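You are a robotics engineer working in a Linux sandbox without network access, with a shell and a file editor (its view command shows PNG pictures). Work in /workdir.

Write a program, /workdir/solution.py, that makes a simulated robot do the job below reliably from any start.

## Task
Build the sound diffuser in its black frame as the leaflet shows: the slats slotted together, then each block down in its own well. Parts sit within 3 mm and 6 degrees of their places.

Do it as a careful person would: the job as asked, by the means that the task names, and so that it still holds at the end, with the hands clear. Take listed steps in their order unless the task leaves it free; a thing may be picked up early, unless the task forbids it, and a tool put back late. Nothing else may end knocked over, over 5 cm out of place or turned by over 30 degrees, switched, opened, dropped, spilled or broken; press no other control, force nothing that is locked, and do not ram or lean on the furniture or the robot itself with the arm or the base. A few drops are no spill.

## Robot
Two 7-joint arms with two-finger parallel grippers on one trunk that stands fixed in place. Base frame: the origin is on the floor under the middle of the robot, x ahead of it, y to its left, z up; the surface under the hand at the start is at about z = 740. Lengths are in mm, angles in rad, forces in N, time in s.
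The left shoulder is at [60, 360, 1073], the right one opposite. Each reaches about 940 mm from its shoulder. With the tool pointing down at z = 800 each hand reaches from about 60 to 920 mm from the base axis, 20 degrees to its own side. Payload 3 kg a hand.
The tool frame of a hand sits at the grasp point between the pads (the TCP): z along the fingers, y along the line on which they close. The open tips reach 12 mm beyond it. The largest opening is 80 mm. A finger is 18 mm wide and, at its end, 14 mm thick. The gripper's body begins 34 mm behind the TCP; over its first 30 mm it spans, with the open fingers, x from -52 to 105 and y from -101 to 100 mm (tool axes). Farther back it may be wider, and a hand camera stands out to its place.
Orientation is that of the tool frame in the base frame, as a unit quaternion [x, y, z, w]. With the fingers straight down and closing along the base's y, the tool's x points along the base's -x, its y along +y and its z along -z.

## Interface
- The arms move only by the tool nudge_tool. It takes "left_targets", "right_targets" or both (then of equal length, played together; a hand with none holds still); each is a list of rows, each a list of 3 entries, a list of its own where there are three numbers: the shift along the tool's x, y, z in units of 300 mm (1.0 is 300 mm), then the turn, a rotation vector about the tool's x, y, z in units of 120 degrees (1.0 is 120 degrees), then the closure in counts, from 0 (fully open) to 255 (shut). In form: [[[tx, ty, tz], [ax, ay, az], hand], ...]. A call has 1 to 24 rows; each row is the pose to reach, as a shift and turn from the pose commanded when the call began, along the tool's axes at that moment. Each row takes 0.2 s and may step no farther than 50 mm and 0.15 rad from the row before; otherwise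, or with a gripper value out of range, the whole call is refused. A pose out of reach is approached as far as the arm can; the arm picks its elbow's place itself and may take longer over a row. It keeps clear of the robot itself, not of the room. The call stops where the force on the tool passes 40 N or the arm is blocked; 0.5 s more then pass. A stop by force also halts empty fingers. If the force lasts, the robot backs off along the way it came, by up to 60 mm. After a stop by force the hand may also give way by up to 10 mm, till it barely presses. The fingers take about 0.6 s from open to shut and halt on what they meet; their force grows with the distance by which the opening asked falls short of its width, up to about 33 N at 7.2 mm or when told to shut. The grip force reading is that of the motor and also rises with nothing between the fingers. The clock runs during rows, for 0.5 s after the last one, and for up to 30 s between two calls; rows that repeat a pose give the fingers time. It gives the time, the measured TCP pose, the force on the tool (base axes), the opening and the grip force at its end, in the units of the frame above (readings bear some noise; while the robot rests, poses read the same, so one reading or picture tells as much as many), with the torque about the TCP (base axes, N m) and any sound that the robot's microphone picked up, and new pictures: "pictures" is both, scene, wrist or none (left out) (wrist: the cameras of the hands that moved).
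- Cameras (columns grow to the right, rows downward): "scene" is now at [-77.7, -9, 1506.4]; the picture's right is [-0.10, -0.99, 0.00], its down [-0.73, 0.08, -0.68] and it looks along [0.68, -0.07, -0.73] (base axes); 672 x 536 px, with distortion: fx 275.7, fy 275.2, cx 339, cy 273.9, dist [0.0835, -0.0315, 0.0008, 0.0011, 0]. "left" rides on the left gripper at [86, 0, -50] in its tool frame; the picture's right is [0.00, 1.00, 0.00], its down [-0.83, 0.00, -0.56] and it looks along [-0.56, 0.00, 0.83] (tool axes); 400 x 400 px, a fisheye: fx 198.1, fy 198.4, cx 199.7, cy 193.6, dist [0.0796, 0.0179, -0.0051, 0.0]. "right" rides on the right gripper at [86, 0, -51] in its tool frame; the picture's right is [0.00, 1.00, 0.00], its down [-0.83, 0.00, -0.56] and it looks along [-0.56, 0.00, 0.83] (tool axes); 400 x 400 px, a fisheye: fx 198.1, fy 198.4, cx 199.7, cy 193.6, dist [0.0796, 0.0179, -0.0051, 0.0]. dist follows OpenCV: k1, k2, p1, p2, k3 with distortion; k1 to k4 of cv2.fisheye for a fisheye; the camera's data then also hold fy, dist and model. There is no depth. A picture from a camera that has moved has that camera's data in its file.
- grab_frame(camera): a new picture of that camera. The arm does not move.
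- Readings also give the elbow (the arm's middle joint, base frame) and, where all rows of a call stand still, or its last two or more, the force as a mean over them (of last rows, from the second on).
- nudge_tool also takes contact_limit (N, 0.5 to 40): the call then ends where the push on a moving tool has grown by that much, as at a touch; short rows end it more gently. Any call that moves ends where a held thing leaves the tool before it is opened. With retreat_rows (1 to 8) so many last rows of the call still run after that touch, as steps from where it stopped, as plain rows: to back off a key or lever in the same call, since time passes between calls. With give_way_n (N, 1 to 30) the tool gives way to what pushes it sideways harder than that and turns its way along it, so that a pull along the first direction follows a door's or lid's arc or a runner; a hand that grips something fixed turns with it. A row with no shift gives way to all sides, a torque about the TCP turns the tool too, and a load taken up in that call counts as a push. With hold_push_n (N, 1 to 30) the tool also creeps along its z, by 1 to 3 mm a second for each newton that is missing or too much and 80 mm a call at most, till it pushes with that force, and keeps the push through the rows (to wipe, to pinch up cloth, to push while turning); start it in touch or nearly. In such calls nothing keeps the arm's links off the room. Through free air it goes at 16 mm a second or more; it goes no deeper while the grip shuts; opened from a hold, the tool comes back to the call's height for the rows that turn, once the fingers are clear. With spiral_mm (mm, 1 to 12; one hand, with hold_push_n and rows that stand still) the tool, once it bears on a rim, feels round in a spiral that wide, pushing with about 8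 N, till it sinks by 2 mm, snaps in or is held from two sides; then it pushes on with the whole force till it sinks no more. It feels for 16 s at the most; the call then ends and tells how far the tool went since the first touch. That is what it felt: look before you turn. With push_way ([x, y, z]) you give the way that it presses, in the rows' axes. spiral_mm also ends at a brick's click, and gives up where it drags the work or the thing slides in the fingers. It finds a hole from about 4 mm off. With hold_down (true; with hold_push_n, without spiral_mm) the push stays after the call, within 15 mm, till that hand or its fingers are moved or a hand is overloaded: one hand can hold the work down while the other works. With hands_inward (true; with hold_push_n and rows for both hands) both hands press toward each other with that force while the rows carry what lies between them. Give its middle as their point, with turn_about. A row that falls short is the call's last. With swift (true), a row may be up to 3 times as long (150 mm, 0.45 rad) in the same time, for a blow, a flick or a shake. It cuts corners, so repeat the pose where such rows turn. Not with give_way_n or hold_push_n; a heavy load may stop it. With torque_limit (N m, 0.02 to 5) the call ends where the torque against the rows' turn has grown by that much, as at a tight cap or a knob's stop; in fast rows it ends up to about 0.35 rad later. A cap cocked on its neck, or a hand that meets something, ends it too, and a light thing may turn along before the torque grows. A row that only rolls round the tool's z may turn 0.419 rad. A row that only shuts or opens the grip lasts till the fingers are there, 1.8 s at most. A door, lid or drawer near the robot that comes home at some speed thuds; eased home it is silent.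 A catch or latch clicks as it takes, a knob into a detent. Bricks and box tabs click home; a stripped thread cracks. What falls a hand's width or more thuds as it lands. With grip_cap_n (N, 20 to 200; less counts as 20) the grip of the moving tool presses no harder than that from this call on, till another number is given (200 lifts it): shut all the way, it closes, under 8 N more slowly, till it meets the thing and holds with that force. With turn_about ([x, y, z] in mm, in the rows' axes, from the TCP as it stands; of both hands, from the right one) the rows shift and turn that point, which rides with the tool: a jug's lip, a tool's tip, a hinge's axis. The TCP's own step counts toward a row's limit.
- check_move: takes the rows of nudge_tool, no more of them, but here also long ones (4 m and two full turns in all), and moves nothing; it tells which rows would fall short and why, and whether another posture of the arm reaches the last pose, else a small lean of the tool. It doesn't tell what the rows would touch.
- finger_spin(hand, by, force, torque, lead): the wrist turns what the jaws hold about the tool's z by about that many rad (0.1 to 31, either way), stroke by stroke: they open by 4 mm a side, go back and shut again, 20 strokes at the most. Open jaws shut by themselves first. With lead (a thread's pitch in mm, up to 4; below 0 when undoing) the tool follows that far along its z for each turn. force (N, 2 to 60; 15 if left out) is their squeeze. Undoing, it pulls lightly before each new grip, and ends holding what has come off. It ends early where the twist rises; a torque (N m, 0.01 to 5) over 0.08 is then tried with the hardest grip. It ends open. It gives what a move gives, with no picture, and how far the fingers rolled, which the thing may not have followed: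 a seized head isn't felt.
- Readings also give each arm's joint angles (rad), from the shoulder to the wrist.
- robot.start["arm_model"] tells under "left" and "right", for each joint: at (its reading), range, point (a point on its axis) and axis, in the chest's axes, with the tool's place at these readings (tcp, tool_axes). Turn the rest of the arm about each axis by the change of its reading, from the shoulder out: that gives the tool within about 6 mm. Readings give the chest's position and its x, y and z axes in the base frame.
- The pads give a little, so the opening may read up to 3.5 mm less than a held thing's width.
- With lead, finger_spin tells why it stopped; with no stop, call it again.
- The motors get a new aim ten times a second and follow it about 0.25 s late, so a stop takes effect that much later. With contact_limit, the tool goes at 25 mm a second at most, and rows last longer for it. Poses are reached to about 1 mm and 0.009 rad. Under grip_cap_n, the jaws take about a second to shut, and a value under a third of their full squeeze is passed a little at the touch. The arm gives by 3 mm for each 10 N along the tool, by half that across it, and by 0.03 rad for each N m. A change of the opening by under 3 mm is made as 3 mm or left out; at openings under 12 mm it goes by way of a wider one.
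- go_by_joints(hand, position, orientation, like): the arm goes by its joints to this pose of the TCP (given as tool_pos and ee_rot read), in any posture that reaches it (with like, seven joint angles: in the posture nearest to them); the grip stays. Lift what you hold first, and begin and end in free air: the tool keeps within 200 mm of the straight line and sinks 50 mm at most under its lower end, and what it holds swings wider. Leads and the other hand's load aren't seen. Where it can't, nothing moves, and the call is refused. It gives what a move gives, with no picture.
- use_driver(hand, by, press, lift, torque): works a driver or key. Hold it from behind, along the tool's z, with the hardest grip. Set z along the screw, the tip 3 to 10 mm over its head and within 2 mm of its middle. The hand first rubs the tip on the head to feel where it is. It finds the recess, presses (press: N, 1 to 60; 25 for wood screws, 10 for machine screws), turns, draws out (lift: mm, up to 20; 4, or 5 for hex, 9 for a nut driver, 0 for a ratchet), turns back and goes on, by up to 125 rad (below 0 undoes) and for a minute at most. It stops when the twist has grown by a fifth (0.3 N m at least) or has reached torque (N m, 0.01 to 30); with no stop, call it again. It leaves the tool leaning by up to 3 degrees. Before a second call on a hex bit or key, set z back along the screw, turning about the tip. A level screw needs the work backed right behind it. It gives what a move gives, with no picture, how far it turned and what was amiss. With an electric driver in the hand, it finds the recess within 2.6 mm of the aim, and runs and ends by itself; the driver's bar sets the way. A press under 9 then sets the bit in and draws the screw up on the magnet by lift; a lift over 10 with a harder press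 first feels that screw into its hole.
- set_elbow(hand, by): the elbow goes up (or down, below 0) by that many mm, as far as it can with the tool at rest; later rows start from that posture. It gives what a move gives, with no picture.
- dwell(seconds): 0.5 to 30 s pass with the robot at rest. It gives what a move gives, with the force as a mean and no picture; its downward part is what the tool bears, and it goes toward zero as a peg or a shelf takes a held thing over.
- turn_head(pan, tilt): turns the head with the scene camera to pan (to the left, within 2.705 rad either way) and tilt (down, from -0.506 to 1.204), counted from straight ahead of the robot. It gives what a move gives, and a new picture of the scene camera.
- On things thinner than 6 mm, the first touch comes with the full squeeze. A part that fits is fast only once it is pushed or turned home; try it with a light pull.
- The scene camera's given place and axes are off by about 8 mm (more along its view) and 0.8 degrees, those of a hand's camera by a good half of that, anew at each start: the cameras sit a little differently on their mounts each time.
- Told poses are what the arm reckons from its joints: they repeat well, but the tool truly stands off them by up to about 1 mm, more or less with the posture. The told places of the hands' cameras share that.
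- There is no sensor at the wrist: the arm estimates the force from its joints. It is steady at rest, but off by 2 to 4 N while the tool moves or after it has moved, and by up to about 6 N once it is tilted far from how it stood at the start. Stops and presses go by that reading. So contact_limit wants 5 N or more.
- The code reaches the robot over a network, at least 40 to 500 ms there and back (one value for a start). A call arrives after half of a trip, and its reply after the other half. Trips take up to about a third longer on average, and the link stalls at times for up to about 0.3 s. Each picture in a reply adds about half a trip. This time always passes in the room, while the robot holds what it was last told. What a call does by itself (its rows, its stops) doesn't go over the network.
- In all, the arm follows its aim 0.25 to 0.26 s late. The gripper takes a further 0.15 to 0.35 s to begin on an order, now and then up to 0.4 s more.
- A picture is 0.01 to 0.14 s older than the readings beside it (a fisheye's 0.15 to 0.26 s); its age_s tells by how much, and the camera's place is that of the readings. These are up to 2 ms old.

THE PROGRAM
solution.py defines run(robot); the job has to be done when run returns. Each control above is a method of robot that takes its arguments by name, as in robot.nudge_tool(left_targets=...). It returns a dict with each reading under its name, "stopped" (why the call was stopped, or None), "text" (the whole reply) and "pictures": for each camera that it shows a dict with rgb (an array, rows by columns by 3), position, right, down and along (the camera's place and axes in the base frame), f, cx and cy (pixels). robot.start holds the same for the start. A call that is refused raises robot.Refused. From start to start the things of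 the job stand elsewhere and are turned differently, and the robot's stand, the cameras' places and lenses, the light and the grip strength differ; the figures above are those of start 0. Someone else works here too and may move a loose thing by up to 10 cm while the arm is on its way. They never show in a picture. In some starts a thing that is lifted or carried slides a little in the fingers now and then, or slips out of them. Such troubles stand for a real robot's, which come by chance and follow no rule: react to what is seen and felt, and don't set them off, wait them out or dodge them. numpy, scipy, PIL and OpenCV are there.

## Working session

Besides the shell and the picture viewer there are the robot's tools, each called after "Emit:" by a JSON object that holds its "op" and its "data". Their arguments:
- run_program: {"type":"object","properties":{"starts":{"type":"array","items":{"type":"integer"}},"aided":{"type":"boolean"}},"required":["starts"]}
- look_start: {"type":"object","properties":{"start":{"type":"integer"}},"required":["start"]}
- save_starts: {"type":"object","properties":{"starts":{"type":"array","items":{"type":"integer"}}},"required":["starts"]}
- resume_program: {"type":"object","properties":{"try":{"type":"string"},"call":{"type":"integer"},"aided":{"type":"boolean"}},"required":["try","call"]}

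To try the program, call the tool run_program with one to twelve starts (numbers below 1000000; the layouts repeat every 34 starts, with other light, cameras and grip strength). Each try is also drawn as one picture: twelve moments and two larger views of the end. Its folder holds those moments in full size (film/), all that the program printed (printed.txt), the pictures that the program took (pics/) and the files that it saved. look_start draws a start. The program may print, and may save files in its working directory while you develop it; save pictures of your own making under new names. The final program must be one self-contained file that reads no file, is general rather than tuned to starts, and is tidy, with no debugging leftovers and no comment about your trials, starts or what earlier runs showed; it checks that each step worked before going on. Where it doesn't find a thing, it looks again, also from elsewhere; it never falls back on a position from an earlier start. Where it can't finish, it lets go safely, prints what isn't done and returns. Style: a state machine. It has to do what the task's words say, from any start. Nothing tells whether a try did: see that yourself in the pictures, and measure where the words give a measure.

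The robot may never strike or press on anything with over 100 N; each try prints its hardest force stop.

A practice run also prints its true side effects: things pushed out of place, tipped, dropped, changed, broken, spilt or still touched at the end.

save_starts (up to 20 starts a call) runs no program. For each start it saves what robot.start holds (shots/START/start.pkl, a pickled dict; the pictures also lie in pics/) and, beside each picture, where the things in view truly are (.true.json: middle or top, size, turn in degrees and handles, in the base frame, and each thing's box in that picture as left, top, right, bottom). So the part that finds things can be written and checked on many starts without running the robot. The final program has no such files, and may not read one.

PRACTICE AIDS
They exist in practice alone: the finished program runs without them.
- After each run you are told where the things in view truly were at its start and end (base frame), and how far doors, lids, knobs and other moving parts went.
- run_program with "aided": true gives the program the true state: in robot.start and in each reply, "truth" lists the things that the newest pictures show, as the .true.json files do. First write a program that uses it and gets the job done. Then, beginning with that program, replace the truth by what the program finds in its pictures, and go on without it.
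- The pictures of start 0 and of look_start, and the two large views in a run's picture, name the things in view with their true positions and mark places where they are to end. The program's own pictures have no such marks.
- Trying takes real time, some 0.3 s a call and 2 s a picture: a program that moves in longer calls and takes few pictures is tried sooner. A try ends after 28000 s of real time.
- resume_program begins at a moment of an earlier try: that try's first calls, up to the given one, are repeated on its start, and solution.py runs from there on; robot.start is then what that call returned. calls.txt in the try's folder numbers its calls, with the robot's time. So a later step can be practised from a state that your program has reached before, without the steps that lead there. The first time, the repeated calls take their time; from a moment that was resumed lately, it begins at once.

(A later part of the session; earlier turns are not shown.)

```bash
cd /workdir && cat src/f_job.py
```

```text
# ---------------------------------------------------------------------------------------------
# The job
# ---------------------------------------------------------------------------------------------

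class State(Enum):
    FIND_FRAME = auto()     # look for the frame
    CALIBRATE = auto()      # calibrate both hand cameras on it
    SURVEY = auto()         # look for the loose parts
    LOOK_CLOSER = auto()    # make sure of a part that has fallen or shows badly
    PLAN = auto()           # choose the next move
    APPROACH = auto()       # go over the part and see that it is still there
    GRASP = auto()
    CARRY = auto()          # bring it over its goal and see how it lies in the fingers
    HAND_OVER = auto()      # pass a slat that lay flat to the other hand
    ALIGN = auto()          # measure part and frame again, just over the seat
    INSERT = auto()
    SET_DOWN = auto()       # put the part on the table
    RELEASE = auto()
    TIP_OVER = auto()       # lay a slat flat that may stand on its head
    CHECK = auto()          # see that the part is where it was meant to go
    INSPECT = auto()        # look the finished diffuser over
    RECOVER = auto()        # get clear after something has gone wrong
    FINISH = auto()
    DONE = auto()


class Job:
    """The state machine. Each state is the method of its name, which returns the next state."""
    MOST_TROUBLES, MOST_MOVES = 30, 80
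    # Where the cameras look for parts, from the frame's middle toward each arm's side: x, y, yaw.
    ROUNDS = (((-200, 260, 0), (-20, 340, 0), (90, 250, 0)),
              ((-30, 40, 0), (-230, 90, -60), (-40, 210, -90), (90, 110, -30), (30, 420, 50), (-200, 470, 50)))
    # Where a part that has caught on an edge is tried next, in its own axes.
    FEELING = ((0, 0), (0, 0), (0.9, 0.6), (-0.9, -0.6), (-0.9, 0.6), (0.9, -0.6), (0, 1.3), (0, -1.3))

    def __init__(self, robot):
        self.robot = robot
        self.arms = [Arm(robot, "left"), Arm(robot, "right")]
        self.bench = Bench()
        self.planner = Planner(self.bench, self.arms, self.is_feasible)
        self.move = self.held = self.trouble_spot = None
        self.calibrated = self.putting_back = False
        self.troubles = self.moves = self.tries = self.round = 0

    def run(self):
        state = State.FIND_FRAME
        while state is not State.DONE:
            try:
                state = getattr(self, state.name.lower())()
            except Dropped as error:
                self.bench.loose = [part for part in self.bench.loose if part is not self.held]
                self.held = None
                state = self.trouble(error)
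            except (Blocked, self.robot.Refused) as error:
                state = self.trouble(error)

    def trouble(self, what, weight=1):
        print(f"Trouble: {what}.")
        self.troubles += weight
        self.trouble_spot = self.move and self.move.arm.pose[:2, 3]
        return State.RECOVER if self.troubles <= self.MOST_TROUBLES + 3 else State.FINISH

    # -- getting about --

    def above(self, arm, tool):
        """The tool pose, lifted till the hand and its load clear everything."""
        load = (self.held, self.move.grip) if self.held and arm is self.move.arm else ()
        return raised(tool, self.bench.ceiling(self.held), *load)

    def rise(self, arm, picture=False):
        top = self.above(arm, arm.aim)
        if distance(top, arm.aim) > 1 or picture:
            arm.follow(arm.between(arm.aim, top, row=25) + [top] * 3 * picture, picture=picture)

    def park(self, arm):
        if distance(arm.aim, arm.home) > 30:
            self.rise(arm)
            arm.go_home()

    def other(self, arm):
        return self.arms[arm is self.arms[0]]

    def travel(self, arm, tool, picture=False):
        """Move to a tool pose, or to the place above it, keeping above everything."""
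        self.park(self.other(arm))
        self.rise(arm)
        poses = [self.above(arm, pose) for pose in arm.between(arm.aim, self.above(arm, tool), row=40)]
        arm.follow(poses + poses[-1:] * 3 * picture, picture=picture)

    def look(self, arm, x, y, height, yaw=0.0):
        """A view from over this point, or from as near as the arm gets. Yaw is toward the arm's side."""
        tool = shift(x, y, TABLE + height) @ turn(z=arm.side * yaw * DEGREE) @ DOWN
        for _ in range(40):
            if arm.spare_reach(tool) < 25:
                tool[:2, 3] += 10 * unit((arm.shoulder + (450, 0, 0) - tool[:3, 3])[:2])
        self.rise(arm)
        arm.opening = 80
        self.travel(arm, tool, picture=True)
        return arm.view()

    def look_closely(self, x, y):
        """Two low views of a spot, at right angles."""
        arm = self.nearer_arm(y)
        return [self.look(arm, x + 10, y, 170), self.look(arm, x, y - 10 * arm.side, 170, -90)]

    def look_near_frame(self, arm, x, y, height, yaw=0.0):
        """As look, but from the frame's middle, and with y toward the arm's own side."""
        middle = self.bench.frame.pose[:2, 3]
        return self.look(arm, middle[0] + x, middle[1] + arm.side * y, height, yaw)

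    def nearer_arm(self, y):
        return self.arms[0 if y > 0 else 1]

    # -- finding things --

    def find_frame(self):
        for arm in self.arms:
            self.park(arm)
        for (x, y), arm in itertools.product(((640, 0), (540, 120), (680, 260), (480, 350)), self.arms):
            if self.bench.find_frame([self.look(arm, x, arm.side * y, 280)]):
                return State.SURVEY if self.calibrated else State.CALIBRATE
        print("The frame is nowhere to be seen.")
        return State.FINISH

    def calibrate(self):
        for arm in self.arms:
            views = [self.look_near_frame(arm, *place) for place in
                     ((0, 90, 230, 0), (20, 10, 150, 0), (0, -30, 150, -90), (-20, 50, 160, 50))]
            if not self.bench.calibrate(views):
                return self.trouble(f"the {arm.name} camera does not show the frame as expected", weight=8)
        self.bench.find_leaflet(views[:2])
        self.calibrated = True
        return State.SURVEY

    def survey(self):
        bench = self.bench
        if self.round == 0:
            bench.views = [] if self.trouble_spot is None else self.look_closely(*self.trouble_spot)
        for arm in sorted(self.arms, key=lambda arm: -distance(arm.aim, arm.home)):
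            bench.views += [self.look_near_frame(arm, x, y, 250, yaw) for x, y, yaw in self.ROUNDS[self.round]]
        bench.locate_frame(bench.views)
        bench.find_parts(anyhow=self.moves + self.round > 0)
        self.round, self.tries = self.round + 1, 0
        return State.LOOK_CLOSER

    def look_closer(self):
        bench = self.bench
        if bench.guesses and self.tries < bench.missing.total() + 3:
            bench.views += self.look_closely(*bench.guesses[0].pose[:2, 3])
            missing = bench.missing.total()
            bench.judge_guess()
            self.tries += bench.missing.total() == missing
            return State.LOOK_CLOSER
        return State.SURVEY if bench.missing and self.round < len(self.ROUNDS) else State.PLAN

    # -- moving a part --

    def is_feasible(self, move):
        """Ask the robot whether the arm gets through a move, with the other arm out of its way."""
        self.park(self.other(move.arm))
        over_take, over_put = (raised(tool, self.bench.ceiling(), move.part, move.grip)
                               for tool in (move.take, move.put))
        return (move.arm.can_pass([over_take, move.take, over_take, over_put, move.put])
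                and (move.onward is None or self.is_feasible(move.onward)))

    def plan(self):
        if self.moves == 0:
            self.bench.holders = [Body("holder", part.pose) for part in self.bench.loose if part.is_slat]
        if not self.bench.open_seats:
            return State.INSPECT
        if self.troubles >= self.MOST_TROUBLES or self.moves >= self.MOST_MOVES:
            return State.FINISH
        self.move, self.tries, self.putting_back = self.planner.next_move(), 0, False
        if self.move is None:
            return self.trouble(f"no way is seen to place a {self.bench.open_seats[0].kind}", weight=8)
        self.moves += 1
        self.move.part.pose = self.move.start
        return State.APPROACH

    def approach(self):
        move, bench = self.move, self.bench
        move.arm.opening = move.opening
        self.travel(move.arm, move.take, picture=True)
        views = [move.arm.view()]
        if bench.examine(views, move.part, bench.NUDGED) < bench.PART_SEEN:
            bench.loose.remove(move.part)
            return self.trouble(f"the {move.part.kind} is not where it was")
        if any(bench.has_gone(views, part) for part in bench.loose if distance(part.pose, move.start) < 220):
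            return self.trouble("something has been moved")
        move.start = move.part.pose
        return State.GRASP

    def close_on(self, move):
        """Shut the fingers. Tells whether they hold something as wide as the part."""
        try:
            move.arm.set_opening(0)
        except (Blocked, Dropped):          # a slat may jolt the hand, or turn between the jaws
            move.arm.set_opening(0)
        if move.part.is_slat:
            return (3 if move.slant else move.width - 3.5) < move.arm.width < move.width + 1.5
        return -3.5 < move.arm.width - move.width < 1.5 + BLOCK * abs(move.slant)

    def grasp(self):
        move, arm = self.move, self.move.arm
        tool = move.take
        before = shift(*30 * (np.array([0, 0, 1]) - tool[2, 1] * tool[:3, 1])) @ tool
        arm.move(self.above(arm, before))
        if move.part.is_slat and not move.part.is_upright:
            # A flat slat is so low that the finger tips feel for what it lies on.
            stopped = arm.move(before, shift(z=-5) @ tool, touch=6) and arm.pose[2, 3] > tool[2, 3] + 6
            arm.move(shift(z=arm.pose[2, 3] + 0.7 - arm.aim[2, 3]) @ arm.aim)
        else:
            stopped = arm.move(before, tool, touch=8)
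        if stopped or not self.close_on(move):
            self.planner.failed.append(tool)
            self.bench.loose.remove(move.part)
            return self.trouble(f"the fingers have {'met something near' if stopped else 'missed'} the {move.part.kind}")
        self.held = move.part
        return State.CARRY

    def measure(self):
        """Fit the held part, and the frame if it is to go there, to the hand's present picture."""
        move, bench = self.move, self.bench
        views = [move.arm.view()]
        move.grip = bench.find_grip(views, self.held, move.grip)
        if move.seat:
            if not bench.locate_frame(views):
                raise Blocked("the frame is not where it was")
            move.goal = bench.frame.pose @ move.seat.pose

    def carry(self):
        move = self.move
        self.travel(move.arm, move.put, picture=True)
        if move.seat or move.onward or not self.held.is_slat:
            self.measure()
        return State.HAND_OVER if move.onward else State.ALIGN if move.seat else State.SET_DOWN

    def hand_over(self):
        giving, taking = self.move, self.move.onward
        giver, taker, tool = giving.arm, taking.arm, taking.take
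        giver.move(giving.put)
        taker.opening = taking.opening
        taker.move(tool @ shift(z=-110), tool @ shift(z=-40))
        if taker.move(tool, touch=8) or not self.close_on(taking):
            taker.set_opening(taking.opening)
            taker.move(tool @ shift(z=-110))
            return self.trouble(f"the {taker.name} hand has missed the {self.held.kind}")
        self.move = taking
        giver.set_opening(giving.opening)
        giver.move(giver.aim @ shift(z=-70))
        for arm in (giver, taker):
            self.park(arm)
        return State.CARRY

    def align(self):
        move, arm = self.move, self.move.arm
        hover = shift(z=entry_height(self.held) + 6) @ move.put
        if arm.aim[2, 3] > hover[2, 3] + 1:
            arm.move(shift(z=arm.aim[2, 3] - hover[2, 3]) @ hover)
            if arm.move(hover, touch=8):
                return self.trouble(f"something is in the way of the {self.held.kind}")
        arm.move(hover, picture=True)
        self.measure()
        return State.INSERT

    def insert(self):
        move, arm = self.move, self.move.arm
        goal = move.goal @ shift(*self.FEELING[self.tries])

        def height():
            return (arm.pose @ inverse(move.grip))[2, 3] - goal[2, 3]

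        way = [goal @ pose @ move.grip for pose in way_in(self.held, move.grip)]
        arm.move(way[0])
        stopped = arm.follow(way[1:], touch=14 if self.held.is_slat else 8)
        if not stopped or height() < entry_height(self.held) - 5:
            arm.move(shift(z=-5) @ goal @ move.grip, row=3.0, touch=22)
            doubtful = height() > 2
            arm.move(arm.pose, picture=doubtful)
            if doubtful:
                move.grip = self.bench.find_grip([arm.view()], self.held, move.grip)
            if not doubtful or self.bench.sits(move.seat, self.held):
                return State.RELEASE
        self.tries += 1
        if self.tries == len(self.FEELING):
            return self.trouble(f"the {self.held.kind} does not go in")
        arm.move(shift(z=max(entry_height(self.held) + 5 - height(), 0)) @ arm.aim, row=10)
        return State.ALIGN

    def set_down(self):
        move, arm = self.move, self.move.arm
        tool = move.put
        self.travel(arm, tool)
        if not arm.move(shift(z=10) @ tool, touch=8):
            arm.move(shift(z=-3) @ tool, row=2.0, touch=6)
        if arm.pose[2, 3] > tool[2, 3] + (25 if self.held.is_slat else 6) and not self.putting_back:
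            return self.trouble(f"there is no room for the {self.held.kind}")
        return State.RELEASE

    def release(self):
        move, arm = self.move, self.move.arm
        move.part.pose, self.held = move.goal, None
        if move.seat:
            self.bench.occupy(move.seat, move.part)
        arm.set_opening(max(move.width, arm.width) + Planner.RELEASE)
        if is_propped(move.part, move.start):
            return State.TIP_OVER
        self.rise(arm, picture=True)
        return State.RECOVER if self.putting_back else State.CHECK

    def tip_over(self):
        move, arm = self.move, self.move.arm
        if move.start[2, 2] < 0:
            arm.move(shift(z=14) @ move.put, shift(z=14) @ move.put @ shift(y=24), touch=8)
        self.bench.loose.remove(move.part)
        self.trouble_spot = move.goal[:2, 3]
        return State.RECOVER

    def check(self):
        move, bench = self.move, self.bench
        views = [move.arm.view()]
        if not move.seat:
            if bench.examine(views, move.part, bench.NUDGED) < bench.PART_SEEN:
                return self.trouble(f"the {move.part.kind} is not where it was set down")
            return State.PLAN
        bench.track_frame(views)
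        if not bench.confirm(views, move.seat):
            return self.trouble(f"the {move.part.kind} does not sit right")
        print(f"Placed: {move.seat.name}.")
        return State.PLAN

    # -- ending --

    def recover(self):
        if self.held:
            self.move = replace(self.move, goal=self.planner.resting_place(self.move), seat=None, onward=None)
            self.putting_back = True
            return State.CARRY
        for arm in self.arms:
            if arm.opening == 0:
                arm.set_opening(min(max(arm.width + Planner.RELEASE, self.move.opening), 80))
            self.rise(arm)
        self.round = 0
        if self.troubles >= self.MOST_TROUBLES:
            return State.FINISH
        return State.SURVEY if self.calibrated else State.FIND_FRAME

    def inspect(self):
        bench = self.bench
        arm = self.nearer_arm(bench.frame.pose[1, 3])
        views = [self.look_near_frame(arm, 0, y, 220, yaw) for y, yaw in ((0, 0), (-10, -90), (-120, -90))]
        bench.locate_frame(views)
        in_sight = [seat for seat in bench.seats
                    if not seat.part.is_slat and coverage(views, seat.part, bench.bodies)[1] > 0.15]
        if all([bench.confirm(views, seat) for seat in in_sight]):
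            return State.FINISH
        return self.trouble("not every part sits right", weight=4)

    def finish(self):
        self.held = None
        for arm in self.arms:
            try:
                if arm.opening == 0:
                    arm.set_opening(min(arm.width + Planner.RELEASE, 80))
                self.park(arm)
            except (Dropped, Blocked, self.robot.Refused) as error:
                print(f"The {arm.name} hand is not parked: {error}.")
        undone = [seat.name for seat in self.bench.open_seats]
        print("Not done: " + "; ".join(undone) + "." if undone else "The diffuser is built.")
        return State.DONE


def run(robot):
    Job(robot).run()
```

```bash
cd /workdir && cat src/a_model.py src/c_arm.py
```

```text
"""Build the sound diffuser that the leaflet shows.

Every thing on the table is modelled as a few boxes. The hand cameras are calibrated on the black
frame, and the parts are located by fitting the edges of their models to the pictures. A state
machine (class Job) then brings one part after the other to its place and checks it there.
Lengths are in mm and poses are 4 x 4 matrices in the base frame, unless something else is said.
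"""
import itertools
from collections import Counter
from dataclasses import dataclass, replace
from enum import Enum, auto

import cv2
import numpy as np
from scipy.spatial.transform import Rotation

# ---------------------------------------------------------------------------------------------
# Poses
# ---------------------------------------------------------------------------------------------

DEGREE = np.pi / 180


def shift(x=0.0, y=0.0, z=0.0):
    pose = np.eye(4)
    pose[:3, 3] = x, y, z
    return pose


def turn(x=0.0, y=0.0, z=0.0):
    """The pose that turns by this rotation vector."""
    pose = np.eye(4)
    pose[:3, :3] = cv2.Rodrigues(np.array([x, y, z], float))[0]
    return pose


def step(six):
    """The pose for a shift and a rotation vector."""
    return shift(*six[:3]) @ turn(*six[3:])


def inverse(pose):
    back = np.eye(4)
    back[:3, :3] = pose[:3, :3].T
    back[:3, 3] = -pose[:3, :3].T @ pose[:3, 3]
    return back


def carry(pose, points):
    return np.asarray(points, float) @ pose[:3, :3].T + pose[:3, 3]


def rotation_vector(pose):
    return Rotation.from_matrix(pose[:3, :3]).as_rotvec()


def distance(a, b):
    return float(np.linalg.norm(a[:3, 3] - b[:3, 3]))


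def angle(a, b):
    return float(np.linalg.norm(rotation_vector(inverse(a) @ b)))


def level(pose, height):
    """The pose at this height, with nothing but its yaw."""
    return shift(pose[0, 3], pose[1, 3], height) @ turn(z=np.arctan2(pose[1, 0], pose[0, 0]))


def unit(vectors):
    return vectors / (np.linalg.norm(vectors, axis=-1, keepdims=True) + 1e-12)


DOWN = turn(y=np.pi)                # the tool with its fingers straight down

# ---------------------------------------------------------------------------------------------
# The things
# ---------------------------------------------------------------------------------------------

TABLE = 740.0
TRAY = 4.0                          # a tray's floor over the table
FLOOR, RIM = 18.0, 33.0             # the frame's floor and the top of its walls, over the table
PITCH = 45.0                        # from well to well
BLOCK = 38.0                        # a block's width
SLAT_HEIGHT = 28.0

# The leaflet's view from above, with the frame's yellow tab at the bottom, and its steps.
WELLS = (("green", "white", "brown", "orange", "green"),
         ("orange", "brown", None, "green", "white"),
         ("white", "orange", "white", "brown", "orange"))
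STEPS = ("long slat", "short slat", "white block", "orange block", "green block", "brown block")


class Shape:
    """A union of boxes, with sample points on its outer edges and on its faces."""

    def __init__(self, colour, boxes, spacing=4.0):
        self.colour = colour
        self.boxes = np.array(boxes, float).reshape(-1, 3, 2).transpose(0, 2, 1)   # box, end, axis
        self.hull = np.array([[self.boxes[:, 0].min(0), self.boxes[:, 1].max(0)]])
        self.size = self.hull[0, 1] - self.hull[0, 0]
        self.corners = np.array(list(itertools.product(*self.hull[0].T)))
        edges, faces = [], []
        for box in self.boxes:
            size, axes = box[1] - box[0], np.eye(3)
            for i, j, k in ((0, 1, 2), (1, 2, 0), (2, 0, 1)):
                for sj, sk in itertools.product((-1, 1), repeat=2):
                    a, b = sj * axes[j], sk * axes[k]
                    for t in self._spread(size[i], spacing):
                        point = box.mean(0) + t * axes[i] + (a + b) * size / 2
                        if not self._inside(point + 0.1 * np.array([a - b, b - a, a + b])).any():
                            edges.append((point, axes[i], a, b, -b * size, -a * size))
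                for side, s, t in itertools.product((-1, 1), self._spread(size[j], 2.5 * spacing),
                                                    self._spread(size[k], 2.5 * spacing)):
                    normal = side * axes[i]
                    point = box.mean(0) + normal * size / 2 + s * axes[j] + t * axes[k]
                    if not self._inside(point[None] + 0.1 * normal)[0]:
                        faces.append((point, normal))
        # An edge sample: point, tangent, the normals of its two faces, the ways across these faces.
        self.edges = np.array(edges).transpose(1, 0, 2)
        self.faces = np.array(faces).transpose(1, 0, 2)

    @staticmethod
    def _spread(length, spacing):
        count = max(int(length / spacing), 2)
        return ((np.arange(count) + 0.5) / count - 0.5) * max(length - 2.0, 2.0)

    def _inside(self, points):
        points = points[:, None]
        return ((points >= self.boxes[:, 0]) & (points <= self.boxes[:, 1])).all(2).any(1)


def teeth(half_length, slots, width):
    """The stretches of a bar that lie between its slots."""
    cuts = [(i - (slots - 1) / 2) * PITCH + side * width / 2 for i in range(slots) for side in (-1, 1)]
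    ends = [-half_length, *cuts, half_length]
    return list(zip(ends[::2], ends[1::2]))


def slat_shape(length, slots, slots_up):
    half, upper, lower = length / 2, (0, SLAT_HEIGHT / 2), (-SLAT_HEIGHT / 2, 0)
    back, comb = (lower, upper) if slots_up else (upper, lower)
    return Shape("wood", [((-half, half), (-2.5, 2.5), back)]
                 + [(tooth, (-2.5, 2.5), comb) for tooth in teeth(half, slots, 6.6)])


def block_shape(colour, height):
    return Shape(colour, [[(-size / 2, size / 2) for size in (BLOCK, BLOCK, height)]])


def frame_shape():
    """The origin lies under the frame's middle, and x points away from the yellow tab."""
    wall = (FLOOR, RIM)
    boxes = [((-77.5, 77.5), (-122.5, 122.5), (0, FLOOR))]
    for side in (-1, 1):
        def span(a, b):
            return sorted((side * a, side * b))
        boxes += [(span(71, 77.5), (-122.5, 122.5), wall), ((-71, 71), span(116, 122.5), wall)]
        boxes += [(span(65, 71), tooth, wall) for tooth in teeth(116, 4, 7.0)]
        boxes += [(tooth, span(110, 116), wall) for tooth in teeth(65, 2, 7.0)]
    return Shape("black", boxes, spacing=5.0)


SHAPES = {"frame": frame_shape(),
          "outline": Shape("black", frame_shape().hull.transpose(0, 2, 1), spacing=5.0),
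          "leaflet": Shape("white", [((0, 10), (-210, 210), (0, 310))], spacing=50.0),
          "holder": Shape("grey", [(lugs, (-7, 7), (-14, -4)) for lugs in ((-50, -40), (40, 50))]),
          "long slat": slat_shape(230.5, 4, slots_up=True),
          "short slat": slat_shape(140.5, 2, slots_up=False),
          "white block": block_shape("white", 45),
          "orange block": block_shape("orange", 65),
          "green block": block_shape("green", 85),
          "brown block": block_shape("brown", 105)}


UPRIGHT = np.eye(4)


def lying(kind):
    """The turn that lays a part on its side, with its length along x."""
    return turn(x=np.pi / 2) if kind.endswith("slat") else turn(y=np.pi / 2)


def extent(kind, rest):
    """A part's length, width and height when it is upright or lying."""
    return np.round(np.abs(rest[:3, :3]) @ SHAPES[kind].size)


@dataclass(eq=False)
class Body:
    kind: str
    pose: np.ndarray
    mark: float = 0.0               # how well the pictures bore it out when it was found

    @property
    def shape(self):
        return SHAPES[self.kind]

    @property
    def is_slat(self):
        return self.kind.endswith("slat")

    @property
    def corners(self):
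        return carry(self.pose, self.shape.corners)

    @property
    def solids(self):
        return solids(self.pose, self.shape.boxes)

    @property
    def is_upright(self):
        return bool(self.pose[2, 2] > 0.7 or (self.pose[2, 2] < -0.7 and not self.is_slat))

    def equal_poses(self):
        """All poses that describe the part as it stands."""
        if self.is_slat:
            return [self.pose, self.pose @ turn(z=np.pi)]
        return [self.pose @ turn(x=flip) @ turn(z=k * np.pi / 2) for flip in (0, np.pi) for k in range(4)]


@dataclass(eq=False)
class Seat:
    """A place in the frame, with its pose in the frame's axes and the part that sits there."""
    kind: str
    name: str
    pose: np.ndarray
    part: Body = None


def make_seats():
    def seat(kind, name, x, y, yaw=0.0):
        return Seat(kind, f"{kind}, {name}", shift(x, y, FLOOR + SHAPES[kind].size[2] / 2) @ turn(z=yaw))

    seats = [seat("long slat", f"row {i + 1}", (0.5 - i) * PITCH, 0, np.pi / 2) for i in range(2)]
    seats += [seat("short slat", f"column {j + 1}", 0, (1.5 - j) * PITCH) for j in range(4)]
    seats += [seat(f"{colour} block", f"row {i + 1}, column {j + 1}", (1 - i) * PITCH, (2 - j) * PITCH)
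              for i, row in enumerate(WELLS) for j, colour in enumerate(row) if colour]
    return sorted(seats, key=lambda s: STEPS.index(s.kind))


def hand_boxes(opening):
    """The hand in its tool frame: first the fingers (6 boxes), then its body (3), then the rest."""
    boxes = []
    for width, (near, far), reach in ((9, (0, 14), (-9, 12)), (10, (7, 22), (-23, -9)),
                                      (11, (11, 26), (-34, -23))):
        boxes += [((-width, width), sorted((side * (opening / 2 + near), side * (opening / 2 + far))), reach)
                  for side in (-1, 1)]
    boxes += [((-19, 19), (-101, 101), (-50, -34)), ((-26, 26), (-103, 103), (-72, -50)),
              ((-33, 33), (-104, 104), (-125, -72)),
              ((-52, -26), (-22, 22), (-90, -50)),          # connector
              ((68, 105), (-15, 15), (-70, -31)),           # camera
              ((26, 80), (-8, 8), (-95, -52)),              # its bracket
              ((-58, 58), (-58, 58), (-265, -125))]         # wrist
    return np.array(boxes, float).transpose(0, 2, 1)


def crosses(start, ends, boxes, margin=0.0):
    """Which of the lines from start to ends pass through one of the boxes?"""
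    way = ends - start
    way = np.where(np.abs(way) < 1e-9, 1e-9, way)[:, None]
    a, b = (boxes[:, 0] - margin - start) / way, (boxes[:, 1] + margin - start) / way
    enter, leave = np.minimum(a, b).max(2), np.maximum(a, b).min(2)
    return ((enter < leave) & (enter < 1) & (leave > 0)).any(1)


def solids(pose, boxes):
    """Boxes at a pose, as rows of centre, three axes and half sizes."""
    rows = np.empty((len(boxes), 5, 3))
    rows[:, 0], rows[:, 1:4] = carry(pose, boxes.mean(1)), pose[:3, :3].T
    rows[:, 4] = (boxes[:, 1] - boxes[:, 0]) / 2
    return rows


def gaps(a, b):
    """For each pair of solids a lower bound of their distance, below 0 if they may overlap."""
    between = b[None, :, 0] - a[:, None, 0]
    cosines = np.abs(np.einsum("aik,bjk->abij", a[:, 1:4], b[:, 1:4]))
    along_a = (np.abs(np.einsum("aik,abk->abi", a[:, 1:4], between))
               - a[:, None, 4] - np.einsum("abij,bj->abi", cosines, b[:, 4]))
    along_b = (np.abs(np.einsum("bjk,abk->abj", b[:, 1:4], between))
               - b[None, :, 4] - np.einsum("abij,ai->abj", cosines, a[:, 4]))
    return np.maximum(along_a.max(2), along_b.max(2))


# ---------------------------------------------------------------------------------------------
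# The arms
# ---------------------------------------------------------------------------------------------

class Dropped(Exception):
    """The held part has left the fingers."""


class Blocked(Exception):
    """The arm has not got where it was sent."""


class Arm:
    """One arm with its hand and camera. aim is the tool's commanded pose, and pose its measured one."""
    REACH, HAND, WRIST_OFFSET = 719.0, 207.0, 88.0      # shoulder to wrist, and from there to the TCP
    YAW_RANGE = 145 * DEGREE
    ROWS = 22

    def __init__(self, robot, name):
        self.robot, self.name, self.camera = robot, name, Camera()
        self.side = 1 if name == "left" else -1
        self.shoulder = np.add(robot.start["chest position"], robot.start["arm_model"][name]["point"][0])
        self.home = shift(400, 440 * self.side, 1020) @ DOWN
        self._read(robot.start)
        self.aim, self.opening = self.pose, 80.0
        self.posture = robot.start[f"{name}_joint angles"]

    def _read(self, reply):
        self.reply = reply
        self.pose = shift(*reply[f"{self.name}_tool_pos"])
        self.pose[:3, :3] = Rotation.from_quat(reply[f"{self.name}_ee_rot"]).as_matrix()
        self.width = reply[f"{self.name}_gripper_width"]

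    def _easiest_yaw(self, pose):
        x, y = (pose[:3, 3] - self.HAND * pose[:3, 2] - self.shoulder)[:2]
        return np.arctan2(y, x) - self.side * np.pi / 4

    def _split(self, pose):
        """Position, yaw (as the wrist has to wind to it) and lean of a tool pose."""
        upright = pose @ DOWN
        yaw = np.arctan2(upright[1, 0] - upright[0, 1], upright[0, 0] + upright[1, 1])
        yaw += 2 * np.pi * np.round((self._easiest_yaw(pose) - yaw) / (2 * np.pi))
        return np.array([*pose[:3, 3], yaw, *rotation_vector(turn(z=-yaw) @ upright)[:2]])

    def spare_reach(self, pose):
        """By how many mm the arm could stretch farther; below 0 for a pose that it cannot take."""
        way = pose[:3, 3] - self.HAND * pose[:3, 2] - self.shoulder
        along = way @ pose[:3, 2]
        spare = self.REACH - np.hypot(along, np.linalg.norm(way - along * pose[:3, 2]) - self.WRIST_OFFSET)
        winding = abs(self._split(pose)[3] - self._easiest_yaw(pose))
        return min(spare, 2 * (self.YAW_RANGE - winding) / DEGREE + 12, np.hypot(*way[:2]) - 200)

    def winding(self, start, end):
        """How far the wrist has to turn from start to end."""
        return abs(self._split(end)[3] - self._split(start)[3])

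    def between(self, start, end, row=45.0, row_turn=0.13):
        """The poses that lead from start to end, the end included."""
        a, b = self._split(start), self._split(end)
        count = int(max(distance(start, end) / row, (abs(b[3] - a[3]) + np.hypot(*(b - a)[4:])) / row_turn)) + 1
        return [shift(*v[:3]) @ turn(z=v[3]) @ turn(*v[4:]) @ DOWN for v in np.linspace(a, b, count + 1)[1:]]

    def _rows(self, poses):
        rows, rotation = [], np.zeros(3)
        for pose in poses:
            way = inverse(self.aim) @ pose
            short = rotation_vector(way)
            rotation = min((short, short - 2 * np.pi * unit(short)), key=lambda r: np.linalg.norm(r - rotation))
            rows.append([(way[:3, 3] / 300).tolist(), (rotation / (120 * DEGREE)).tolist(),
                         round(255 * (1 - float(self.opening) / 80))])
        return {f"{self.name}_targets": rows}

    def can_pass(self, waypoints):
        """Does the robot itself find these poses in reach, one after the other?"""
        poses = [pose for start, end in zip((self.aim, *waypoints), waypoints)
                 for pose in self.between(start, end, row=400, row_turn=1.0)]
        try:
            return "fall short" not in self.robot.check_move(**self._rows(poses[-24:]))["text"]
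        except self.robot.Refused:
            return False

    def _play(self, poses, **options):
        """One call. Tells whether its contact limit has ended it."""
        self._read(self.robot.nudge_tool(**self._rows(poses), **options))
        stopped = self.reply["stopped"]
        if not stopped:
            self.aim = poses[-1]
            return False
        if "as much as was asked" in stopped:
            line = [pose for start, end in zip((self.aim, *poses), poses)
                    for pose in self.between(start, end, row=0.3, row_turn=0.003)]
            self.aim = min(line, key=lambda pose: distance(pose, self.pose) + 100 * angle(pose, self.pose))
            return True
        self.aim = self.pose
        if "left the tool" in stopped:
            self._read(self.robot.nudge_tool(**self._rows([self.aim] * 6)))
            if self.width < 2.5:
                raise Dropped("the part has slipped from the fingers")
            raise Blocked("the part has turned between the fingers")
        raise Blocked(f"the {self.name} arm was {stopped}")

    def _make_good(self, **options):
        """In free air the readings tell whether the reckoned aim still holds, since rows are relative."""
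        target, error = self.aim, inverse(self.aim) @ self.pose
        if distance(target, self.pose) < 2.5 and angle(target, self.pose) < 0.02:
            self.aim = target @ step(0.25 * np.append(error[:3, 3], rotation_vector(error)))
            return
        self.aim = self.pose
        self._play(self.between(self.aim, target)[:self.ROWS - 3] + [target] * 3, **options)
        if distance(target, self.pose) > 4 or angle(target, self.pose) > 0.05:
            self.aim = self.pose
            raise Blocked(f"the {self.name} arm falls short")

    def follow(self, poses, touch=None, picture=False):
        """Move through these rows. Tells whether a push of touch newtons has ended the move."""
        for first in range(0, len(poses), self.ROWS):
            batch, options = poses[first:first + self.ROWS], {"contact_limit": touch} if touch else {}
            if picture and first + self.ROWS >= len(poses):
                options["pictures"] = "wrist"
            length = distance(self.aim, batch[-1])
            if self._play(batch, **options):
                return True
            if not touch and length > 15:
                self._make_good(**options)
        return False

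    def move(self, *waypoints, row=45.0, touch=None, picture=False):
        """Move straight from waypoint to waypoint, and come to rest before a picture."""
        poses = []
        for start, end in zip((self.aim, *waypoints), waypoints):
            poses += poses[-1:] + self.between(start, end, row)
        return self.follow(poses + poses[-1:] * (3 if picture else 0), touch, picture)

    @property
    def elbow_drift(self):
        """How far the elbow has swung out of the upright plane through shoulder and wrist."""
        x, y = unit((self.pose[:3, 3] - self.HAND * self.pose[:3, 2] - self.shoulder)[:2])
        return abs((self.reply[f"{self.name}_elbow"] - self.shoulder) @ [-y, x, 0])

    def go_home(self):
        """Park beside the work, with the elbow up again."""
        self.move(self.home)
        if self.elbow_drift > 60:
            self._read(self.robot.go_by_joints(hand=self.name, position=self.home[:3, 3].tolist(),
                                               orientation=[0.0, 1.0, 0.0, 0.0], like=self.posture))
            self.aim = self.pose

    def set_opening(self, opening):
        self.opening = opening
        self.follow([self.aim] * 2)

    def view(self):
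        """What the camera shows now."""
        pictures = self.reply.get("pictures") or self.robot.grab_frame(camera=self.name)["pictures"]
        return View(pictures[self.name], self.camera, self.pose, self.width)
```

```bash
cd /workdir && cat src/b_vision.py
```

```text
# ---------------------------------------------------------------------------------------------
# Pictures
# ---------------------------------------------------------------------------------------------

# Colours relative to the table top: log(red / green) and log(blue / green) with their spreads,
# and the range of the log brightness.
COLOURS = {"wood": (0.01, -0.03, 0.04, 0.06, -1.3, 0.6),
           "white": (-0.075, 0.10, 0.025, 0.04, -0.75, 0.6),
           "grey": (-0.13, 0.25, 0.035, 0.05, -0.4, 0.7),
           "black": (-0.13, 0.26, 0.04, 0.06, -2.8, -0.65),
           "orange": (0.44, -0.39, 0.09, 0.12, -1.6, 0.2),
           "green": (-0.52, -0.07, 0.14, 0.11, -2.0, -0.2),
           "brown": (0.16, 0.02, 0.06, 0.07, -2.0, -0.5),
           "yellow": (0.10, -0.85, 0.08, 0.25, -1.0, 0.3)}
# What a colour may pass for on a side face, which is lit by its surroundings.
SHADED = {"white": (("wood", 0.7),), "wood": (("brown", 0.4),)}
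TABLE_RGB = np.array([170.0, 148.0, 113.0], np.float32)
NOISE_FLOOR = 10.0


def log_colour(rgb):
    logs = np.log(np.maximum(rgb, 0) + NOISE_FLOOR)
    return np.stack([logs[..., 0] - logs[..., 1], logs[..., 2] - logs[..., 1], logs.mean(-1)], -1)


def colour_shares(rgb):
    """For each colour, the probability that a pixel has it."""
    u, v, light = np.moveaxis(log_colour(cv2.GaussianBlur(rgb, (0, 0), 0.7)) - log_colour(TABLE_RGB), -1, 0)
    odds = {}
    for name, (u0, v0, du, dv, darkest, brightest) in COLOURS.items():
        beyond = (light - np.clip(light, darkest, brightest)) / 0.08
        odds[name] = (1 + (((u - u0) / du) ** 2 + ((v - v0) / dv) ** 2 + beyond ** 2) / 8) ** -5
    total = sum(odds.values()) + 1e-4
    return {name: (value / total).astype(np.float32) for name, value in odds.items()}


def sample(image, pixels):
    """The image's values at pixels (... x 2), and 0 beyond its border."""
    flat = pixels.reshape(-1, 2).astype(np.float32)
    padded = np.resize(flat, (len(flat) // 1024 + 1, 1024, 2))
    values = cv2.remap(image, padded, None, cv2.INTER_LINEAR).reshape(-1, *image.shape[2:])
    return values[:len(flat)].reshape(pixels.shape[:-1] + image.shape[2:])


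class Camera:
    """A hand's camera. Its mount leads from its told pose to its true one."""

    def __init__(self):
        self.mount, self.table_colours = np.eye(4), []

    def balanced(self, rgb, clear):
        """The picture, scaled so that the table top has its standard colour."""
        pixels = cv2.blur(rgb, (3, 3))[::3, ::3][clear[::3, ::3] > 0]
        tints, lit = log_colour(pixels)[:, :2], pixels.mean(1) > 60
        table = np.median(self.table_colours, 0) if self.table_colours else TABLE_RGB
        for spread in (0.05, 0.04) if self.table_colours else (0.12, 0.09, 0.07, 0.05, 0.04, 0.04):
            weights = lit * np.exp(-0.5 * (((tints - log_colour(table)[:2]) / [0.6 * spread, spread]) ** 2).sum(1))
            table = (weights @ pixels + table) / (weights.sum() + 1)
        self.table_colours.append(table * TABLE_RGB.mean() / table.mean())
        gain = TABLE_RGB / np.median(self.table_colours, 0) * TABLE_RGB.mean() / table.mean()
        return rgb * gain.astype(np.float32)


class View:
    """A fisheye picture of a hand's camera, taken with the tool at rest."""

    def __init__(self, picture, camera, tool, opening):
        self.camera, self.tool = camera, tool
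        self.told = shift(*picture["position"])
        self.told[:3, :3] = Rotation.from_matrix(
            np.array([picture["right"], picture["down"], picture["along"]]).T).as_matrix()
        self.focal = np.array([picture["f"], picture["fy"]])
        self.centre = np.array([picture["cx"], picture["cy"]])
        self.lens = np.array(picture["dist"], float)
        self.clear = self._clear_pixels(picture["rgb"], opening)
        self.rgb = camera.balanced(picture["rgb"].astype(np.float32), self.clear)
        self.shares = colour_shares(self.rgb)

    @property
    def pose(self):
        return self.told @ self.camera.mount

    def project(self, points):
        local = carry(inverse(self.pose), points)
        radius = np.hypot(local[..., 0], local[..., 1]) + 1e-9
        theta = np.minimum(np.arctan2(radius, local[..., 2]), 1.5)
        bent = theta * (1 + theta ** 2 * np.polyval(self.lens[::-1], theta ** 2))
        return local[..., :2] * (bent / radius)[..., None] * self.focal + self.centre

    def _clear_pixels(self, rgb, opening):
        """1 where the picture shows neither the hand itself nor the rim of the lens."""
        height, width = rgb.shape[:2]
        grid = np.stack(np.meshgrid(np.arange(1.5, width, 4), np.arange(1.5, height, 4)), -1)
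        bent = (grid - self.centre) / self.focal
        thetas = np.linspace(0, 1.5, 100)
        theta = np.interp(np.linalg.norm(bent, axis=-1),
                          thetas * (1 + thetas ** 2 * np.polyval(self.lens[::-1], thetas ** 2)), thetas)
        rays = np.dstack([unit(bent) * np.sin(theta)[..., None], np.cos(theta)]).reshape(-1, 3)
        in_tool = inverse(self.tool) @ self.pose
        covered = crosses(in_tool[:3, 3], carry(in_tool, 300 * rays), hand_boxes(opening)[:9], margin=1.0)
        clear = cv2.resize((~covered).reshape(grid.shape[:2]).astype(np.uint8), (width, height),
                           interpolation=cv2.INTER_NEAREST)
        columns, rows = np.meshgrid(np.arange(width), np.arange(height))
        clear &= np.hypot(columns - self.centre[0], rows - self.centre[1]) < 0.59 * width
        return cv2.erode(clear, np.ones((5, 5), np.uint8), borderValue=0).astype(np.float32)

    def sees(self, body, points, others):
        """Which of these points of the body are in plain sight?"""
        seen = sample(self.clear, self.project(points)) > 0.5
        for other in [body] + [o for o in others if o is not body]:
            if seen.any():
                back = inverse(other.pose)
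                boxes = other.shape.boxes if other is body or other.kind == "frame" else other.shape.hull
                margin = -0.1 if other is body else -0.6 if other.kind == "frame" or other.is_slat else 1.0
                seen[seen] = ~crosses(carry(back, self.pose[:3, 3]), carry(back, points[seen]), boxes, margin)
        return seen


# ---------------------------------------------------------------------------------------------
# Fitting models to pictures
# ---------------------------------------------------------------------------------------------

class Matches:
    """The edge samples of a body that a view shows, each with the picture's best edge near it."""

    def __init__(self, view, body, others, reach):
        self.view, self.body = view, body
        point = carry(body.pose, body.shape.edges[0])
        tangent, first, second, over_first, over_second = body.shape.edges[1:] @ body.pose[:3, :3].T
        to_eye = view.pose[:3, 3] - point
        faces_eye = np.array([(to_eye * first).sum(1) > 0, (to_eye * second).sum(1) > 0])
        pixel = view.project(point)
        along = view.project(point + 0.5 * tangent) - pixel
        across = unit(along)[:, ::-1] * [1, -1]
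        across *= np.sign(((view.project(point + first + second) - pixel) * across).sum(1))[:, None]
        face_widths = [np.abs(((view.project(point + over) - pixel) * across).sum(1))
                       for over in (over_first, over_second)]
        crease = faces_eye.all(0)
        keep = faces_eye.any(0) & ~(crease & (np.minimum(*face_widths) < 3.0))
        keep &= np.abs((unit(to_eye) * tangent).sum(1)) < 0.97
        keep[keep] = view.sees(body, point[keep], others)

        self.points, self.across, self.crease = body.shape.edges[0][keep], across[keep], crease[keep]
        self.crosswise = body.shape.edges[1][keep, 0] == 0
        # Edges seen end-on have little say, and so have light sides, which fade into their shadow.
        faded = (np.maximum(first, second)[keep, 2] < 0.5) & (body.shape.colour in SHADED)
        self.votes = np.linalg.norm(np.cross(unit(to_eye), tangent), axis=1)[keep] * np.where(faded, 0.4, 1)
        self.scale = view.focal[0] / np.linalg.norm(to_eye[keep], axis=1)            # pixels per mm
        self.offsets, self.strengths = self._search(pixel[keep], unit(along[keep]), reach)
        self.targets = pixel[keep] + self.across * self.offsets[:, None]
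        self.weights = np.clip(self.strengths / 0.45, 0, 1) ** 2 * np.clip(self.scale, 0.4, 1.5)

    def _search(self, pixel, along, reach):
        """Offset and strength of the best edge across each sample. It has the body's colour inside."""
        offsets = np.arange(-reach - 2.5, reach + 2.6, 0.5)
        line = pixel[:, None] + self.across[:, None] * offsets[None, :, None]
        band = line[None] + along[None, :, None] * np.arange(-1.0, 1.1)[:, None, None, None]
        rgb = sample(self.view.rgb, band).mean(0)
        colour = self.body.shape.colour
        own = sum(weight * sample(self.view.shares[name], band).mean(0)
                  for name, weight in ((colour, 1), *SHADED.get(colour, ())))
        clear = sample(self.view.clear, line)[:, 4:-4]
        rise = np.linalg.norm(rgb[:, 6:-2] - rgb[:, 2:-6], axis=2)
        contrast = rise / (np.linalg.norm(rgb[:, 4:-4], axis=2) + 40)
        inside, outside = own[:, :-8], own[:, 8:]
        fitting = np.where(self.crease[:, None], np.minimum(inside, outside),
                           inside * (1 + 0.6 * np.maximum(inside - outside, 0)))
        strength = (np.sqrt(contrast) * (0.15 + fitting) * clear)[:, 1:-1]
        before, at, after = rise[:, :-2], rise[:, 1:-1], rise[:, 2:]
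        strength *= (at >= before) & (at > after)
        offsets = offsets[5:-5]
        best = np.arange(len(pixel)), (strength * np.exp(-(offsets / reach) ** 2)).argmax(1)
        refined = (before - after)[best] / np.minimum(2 * (before - 2 * at + after)[best], -1e-6)
        return offsets[best[1]] + 0.5 * np.clip(refined, -0.5, 0.5), strength[best]

    def errors(self):
        pixel = self.view.project(carry(self.body.pose, self.points))
        return ((pixel - self.targets) * self.across).sum(1)

    def agreeing(self):
        """Which samples have a real edge where the model says? The table's grain is none for a slat."""
        faintest = 0.32 if self.body.is_slat else 0.2
        return (self.strengths > faintest) & (np.abs(self.errors()) < np.maximum(1.0, 0.6 * self.scale))


def fit(views, bodies, others, place, spreads, reaches):
    """Move things by place(x) until the bodies' edges lie on those of the views.

    spreads are the standard deviations of x beforehand, and reaches the distances in pixels within
    which edges are sought, round by round. Gives the last matches.
    """
    spreads = np.asarray(spreads, float)
    x = np.zeros(len(spreads))                      # in units of the spreads
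    for reach in reaches:
        place(x * spreads)
        matches = [Matches(view, body, others, reach) for view in views for body in bodies]
        weights = np.concatenate([m.weights for m in matches])

        def errors(at):
            place(at * spreads)
            return np.concatenate([m.errors() for m in matches])

        error = errors(x)
        slopes = np.array([(errors(x + 0.01 * e) - error) / 0.01 for e in np.eye(len(x))]).T
        change = np.zeros(len(x))
        for tolerance in np.geomspace(reach, max(reach / 5, 0.5), 6):
            trust = weights / (1 + ((error + slopes @ change) / tolerance) ** 2) ** 2
            known = slopes.T @ (slopes * trust[:, None]) + np.eye(len(x))
            change = -np.linalg.solve(known, slopes.T @ (trust * error) + x)
        x += change
    place(x * spreads)
    return matches


def support(matches):
    """The share of the edge samples that the pictures bear out."""
    votes, agreeing = np.hstack([(m.votes, m.agreeing()) for m in matches])
    return votes @ agreeing / (votes.sum() + 5)


def crosswise_support(matches):
    """The same for ends and slots, which tell a slat from any other long edge."""
    votes, agreeing = np.hstack([(m.votes * m.crosswise, m.agreeing()) for m in matches])
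    return (votes @ agreeing + 6) / (votes.sum() + 6)


def adjust(views, bodies, others, spreads, reaches, axes=None):
    """Fit bodies that move as one, along and about the given axes. Gives the matches."""
    axes = shift(*bodies[0].pose[:3, 3]) if axes is None else axes
    in_axes = [inverse(axes) @ body.pose for body in bodies]

    def place(x):
        moved = axes @ step(x)
        for body, pose in zip(bodies, in_axes):
            body.pose = moved @ pose

    return fit(views, bodies, others, place, spreads, reaches)


def nearest(views, body):
    """Up to three views that show the body best."""
    nearness = [sample(view.clear, view.project(body.corners)).mean() / distance(body.pose, view.pose)
                for view in views]
    return [views[i] for i in np.argsort(nearness)[::-1][:3] if nearness[i] >= 0.55 * max(nearness)]


def coverage(views, body, others):
    """The share of the body's visible faces that shows its colour, and the share that is visible."""
    point, normal = carry(body.pose, body.shape.faces[0]), body.shape.faces[1] @ body.pose[:3, :3].T
    coloured = seen = facing = 1e-9
    for view in views:
        weights = np.maximum((unit(view.pose[:3, 3] - point) * normal).sum(1) - 0.15, 0)
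        if body.shape.colour in SHADED:
            weights *= np.maximum(normal[:, 2], 0.05)
        facing += weights.sum()
        weights *= view.sees(body, point, others)
        seen += weights.sum()
        coloured += weights @ sample(view.shares[body.shape.colour], view.project(point))
    return coloured / seen, seen / facing


# ---------------------------------------------------------------------------------------------
# Finding things anywhere
# ---------------------------------------------------------------------------------------------

class Plan:
    """What the views show on a level plane, as square maps with x down the rows and y across."""
    CELL = 1.6

    def __init__(self, views, middle, radius, height):
        self.views, self.middle = views, np.asarray(middle, float)
        self.half = int(radius / self.CELL)
        ticks = np.arange(-self.half, self.half + 1) * self.CELL
        x, y = np.meshgrid(self.middle[0] + ticks, self.middle[1] + ticks, indexing="ij")
        points = np.stack([x, y, np.full_like(x, height)], -1)
        self.pixels = [view.project(points) for view in views]
        self.weights = []
        for view, pixels in zip(views, self.pixels):
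            steepness = np.maximum(unit(view.pose[:3, 3] - points)[..., 2], 0)
            self.weights.append(sample(view.clear, pixels) * steepness.astype(np.float32) ** 4)
        self.total = sum(self.weights) + 0.005

    def _mean(self, maps):
        return sum(m * w for m, w in zip(maps, self.weights)) / self.total

    def share(self, colour):
        return self._mean(sample(v.shares[colour], p) for v, p in zip(self.views, self.pixels))

    def edges(self):
        """The edges' strength (0 to 1) times cosine and sine of twice their normal's angle."""
        cosines, sines = [], []
        for view, pixels in zip(self.views, self.pixels):
            image = cv2.GaussianBlur(log_colour(sample(view.rgb, pixels)), (0, 0), 0.7)
            dx, dy = np.gradient(image, self.CELL, axis=(0, 1))
            strength = (dx * dx + dy * dy).sum(2) + 0.02 ** 2
            cosines.append((dx * dx - dy * dy).sum(2) / strength)
            sines.append((2 * dx * dy).sum(2) / strength)
        return self._mean(cosines), self._mean(sines)

    def rectangles(self, colour, length, width, count):
        """The best rectangles of this size and colour, as score, x, y and yaw."""
        own, (cosine, sine) = self.share(colour), self.edges()
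        rows, columns = max(round(length / self.CELL), 1), max(round(width / self.CELL), 1)
        period = np.pi / 2 if length == width else np.pi
        found = []
        for yaw in np.linspace(0, period, int(period * length / 5), endpoint=False):
            matrix = cv2.getRotationMatrix2D((self.half, self.half), np.degrees(yaw), 1)

            def turned(image):
                return cv2.warpAffine(image.astype(np.float32), matrix, image.shape,
                                      flags=cv2.INTER_LINEAR | cv2.WARP_INVERSE_MAP)

            def weaker(image, dx, dy):
                return np.minimum(*[cv2.warpAffine(image, np.float32([[1, 0, s * dy], [0, 1, s * dx]]), image.shape)
                                    for s in (-0.5 / self.CELL, 0.5 / self.CELL)])

            edge = turned(cosine * np.cos(2 * yaw) + sine * np.sin(2 * yaw))
            ends = weaker(cv2.blur(edge, (columns | 1, 1)), length, 0)
            sides = weaker(cv2.blur(-edge, (1, rows | 1)), 0, width)
            end_share = max(width / (length + width), 0.15)
            score = (np.maximum(end_share * ends + (1 - end_share) * sides, 0)
                     * cv2.blur(turned(own), (max(columns - 2, 1) | 1, (rows - 2) | 1)))
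            for row, column in np.argwhere((score == cv2.dilate(score, np.ones((7, 7)))) & (score > 0.12)):
                offset = turn(z=yaw)[:2, :2] @ [row - self.half, column - self.half] * self.CELL
                found.append((float(score[row, column]), *(self.middle + offset), yaw))
        best = []
        for one in sorted(found, reverse=True):
            spots = [turn(z=-yaw)[:2, :2] @ [one[1] - x, one[2] - y] for _, x, y, yaw in best]
            if all(abs(a) > 0.4 * length or abs(b) > max(0.4 * width, 6) for a, b in spots):
                best.append(one)
                if len(best) == count:
                    break
        return best
```

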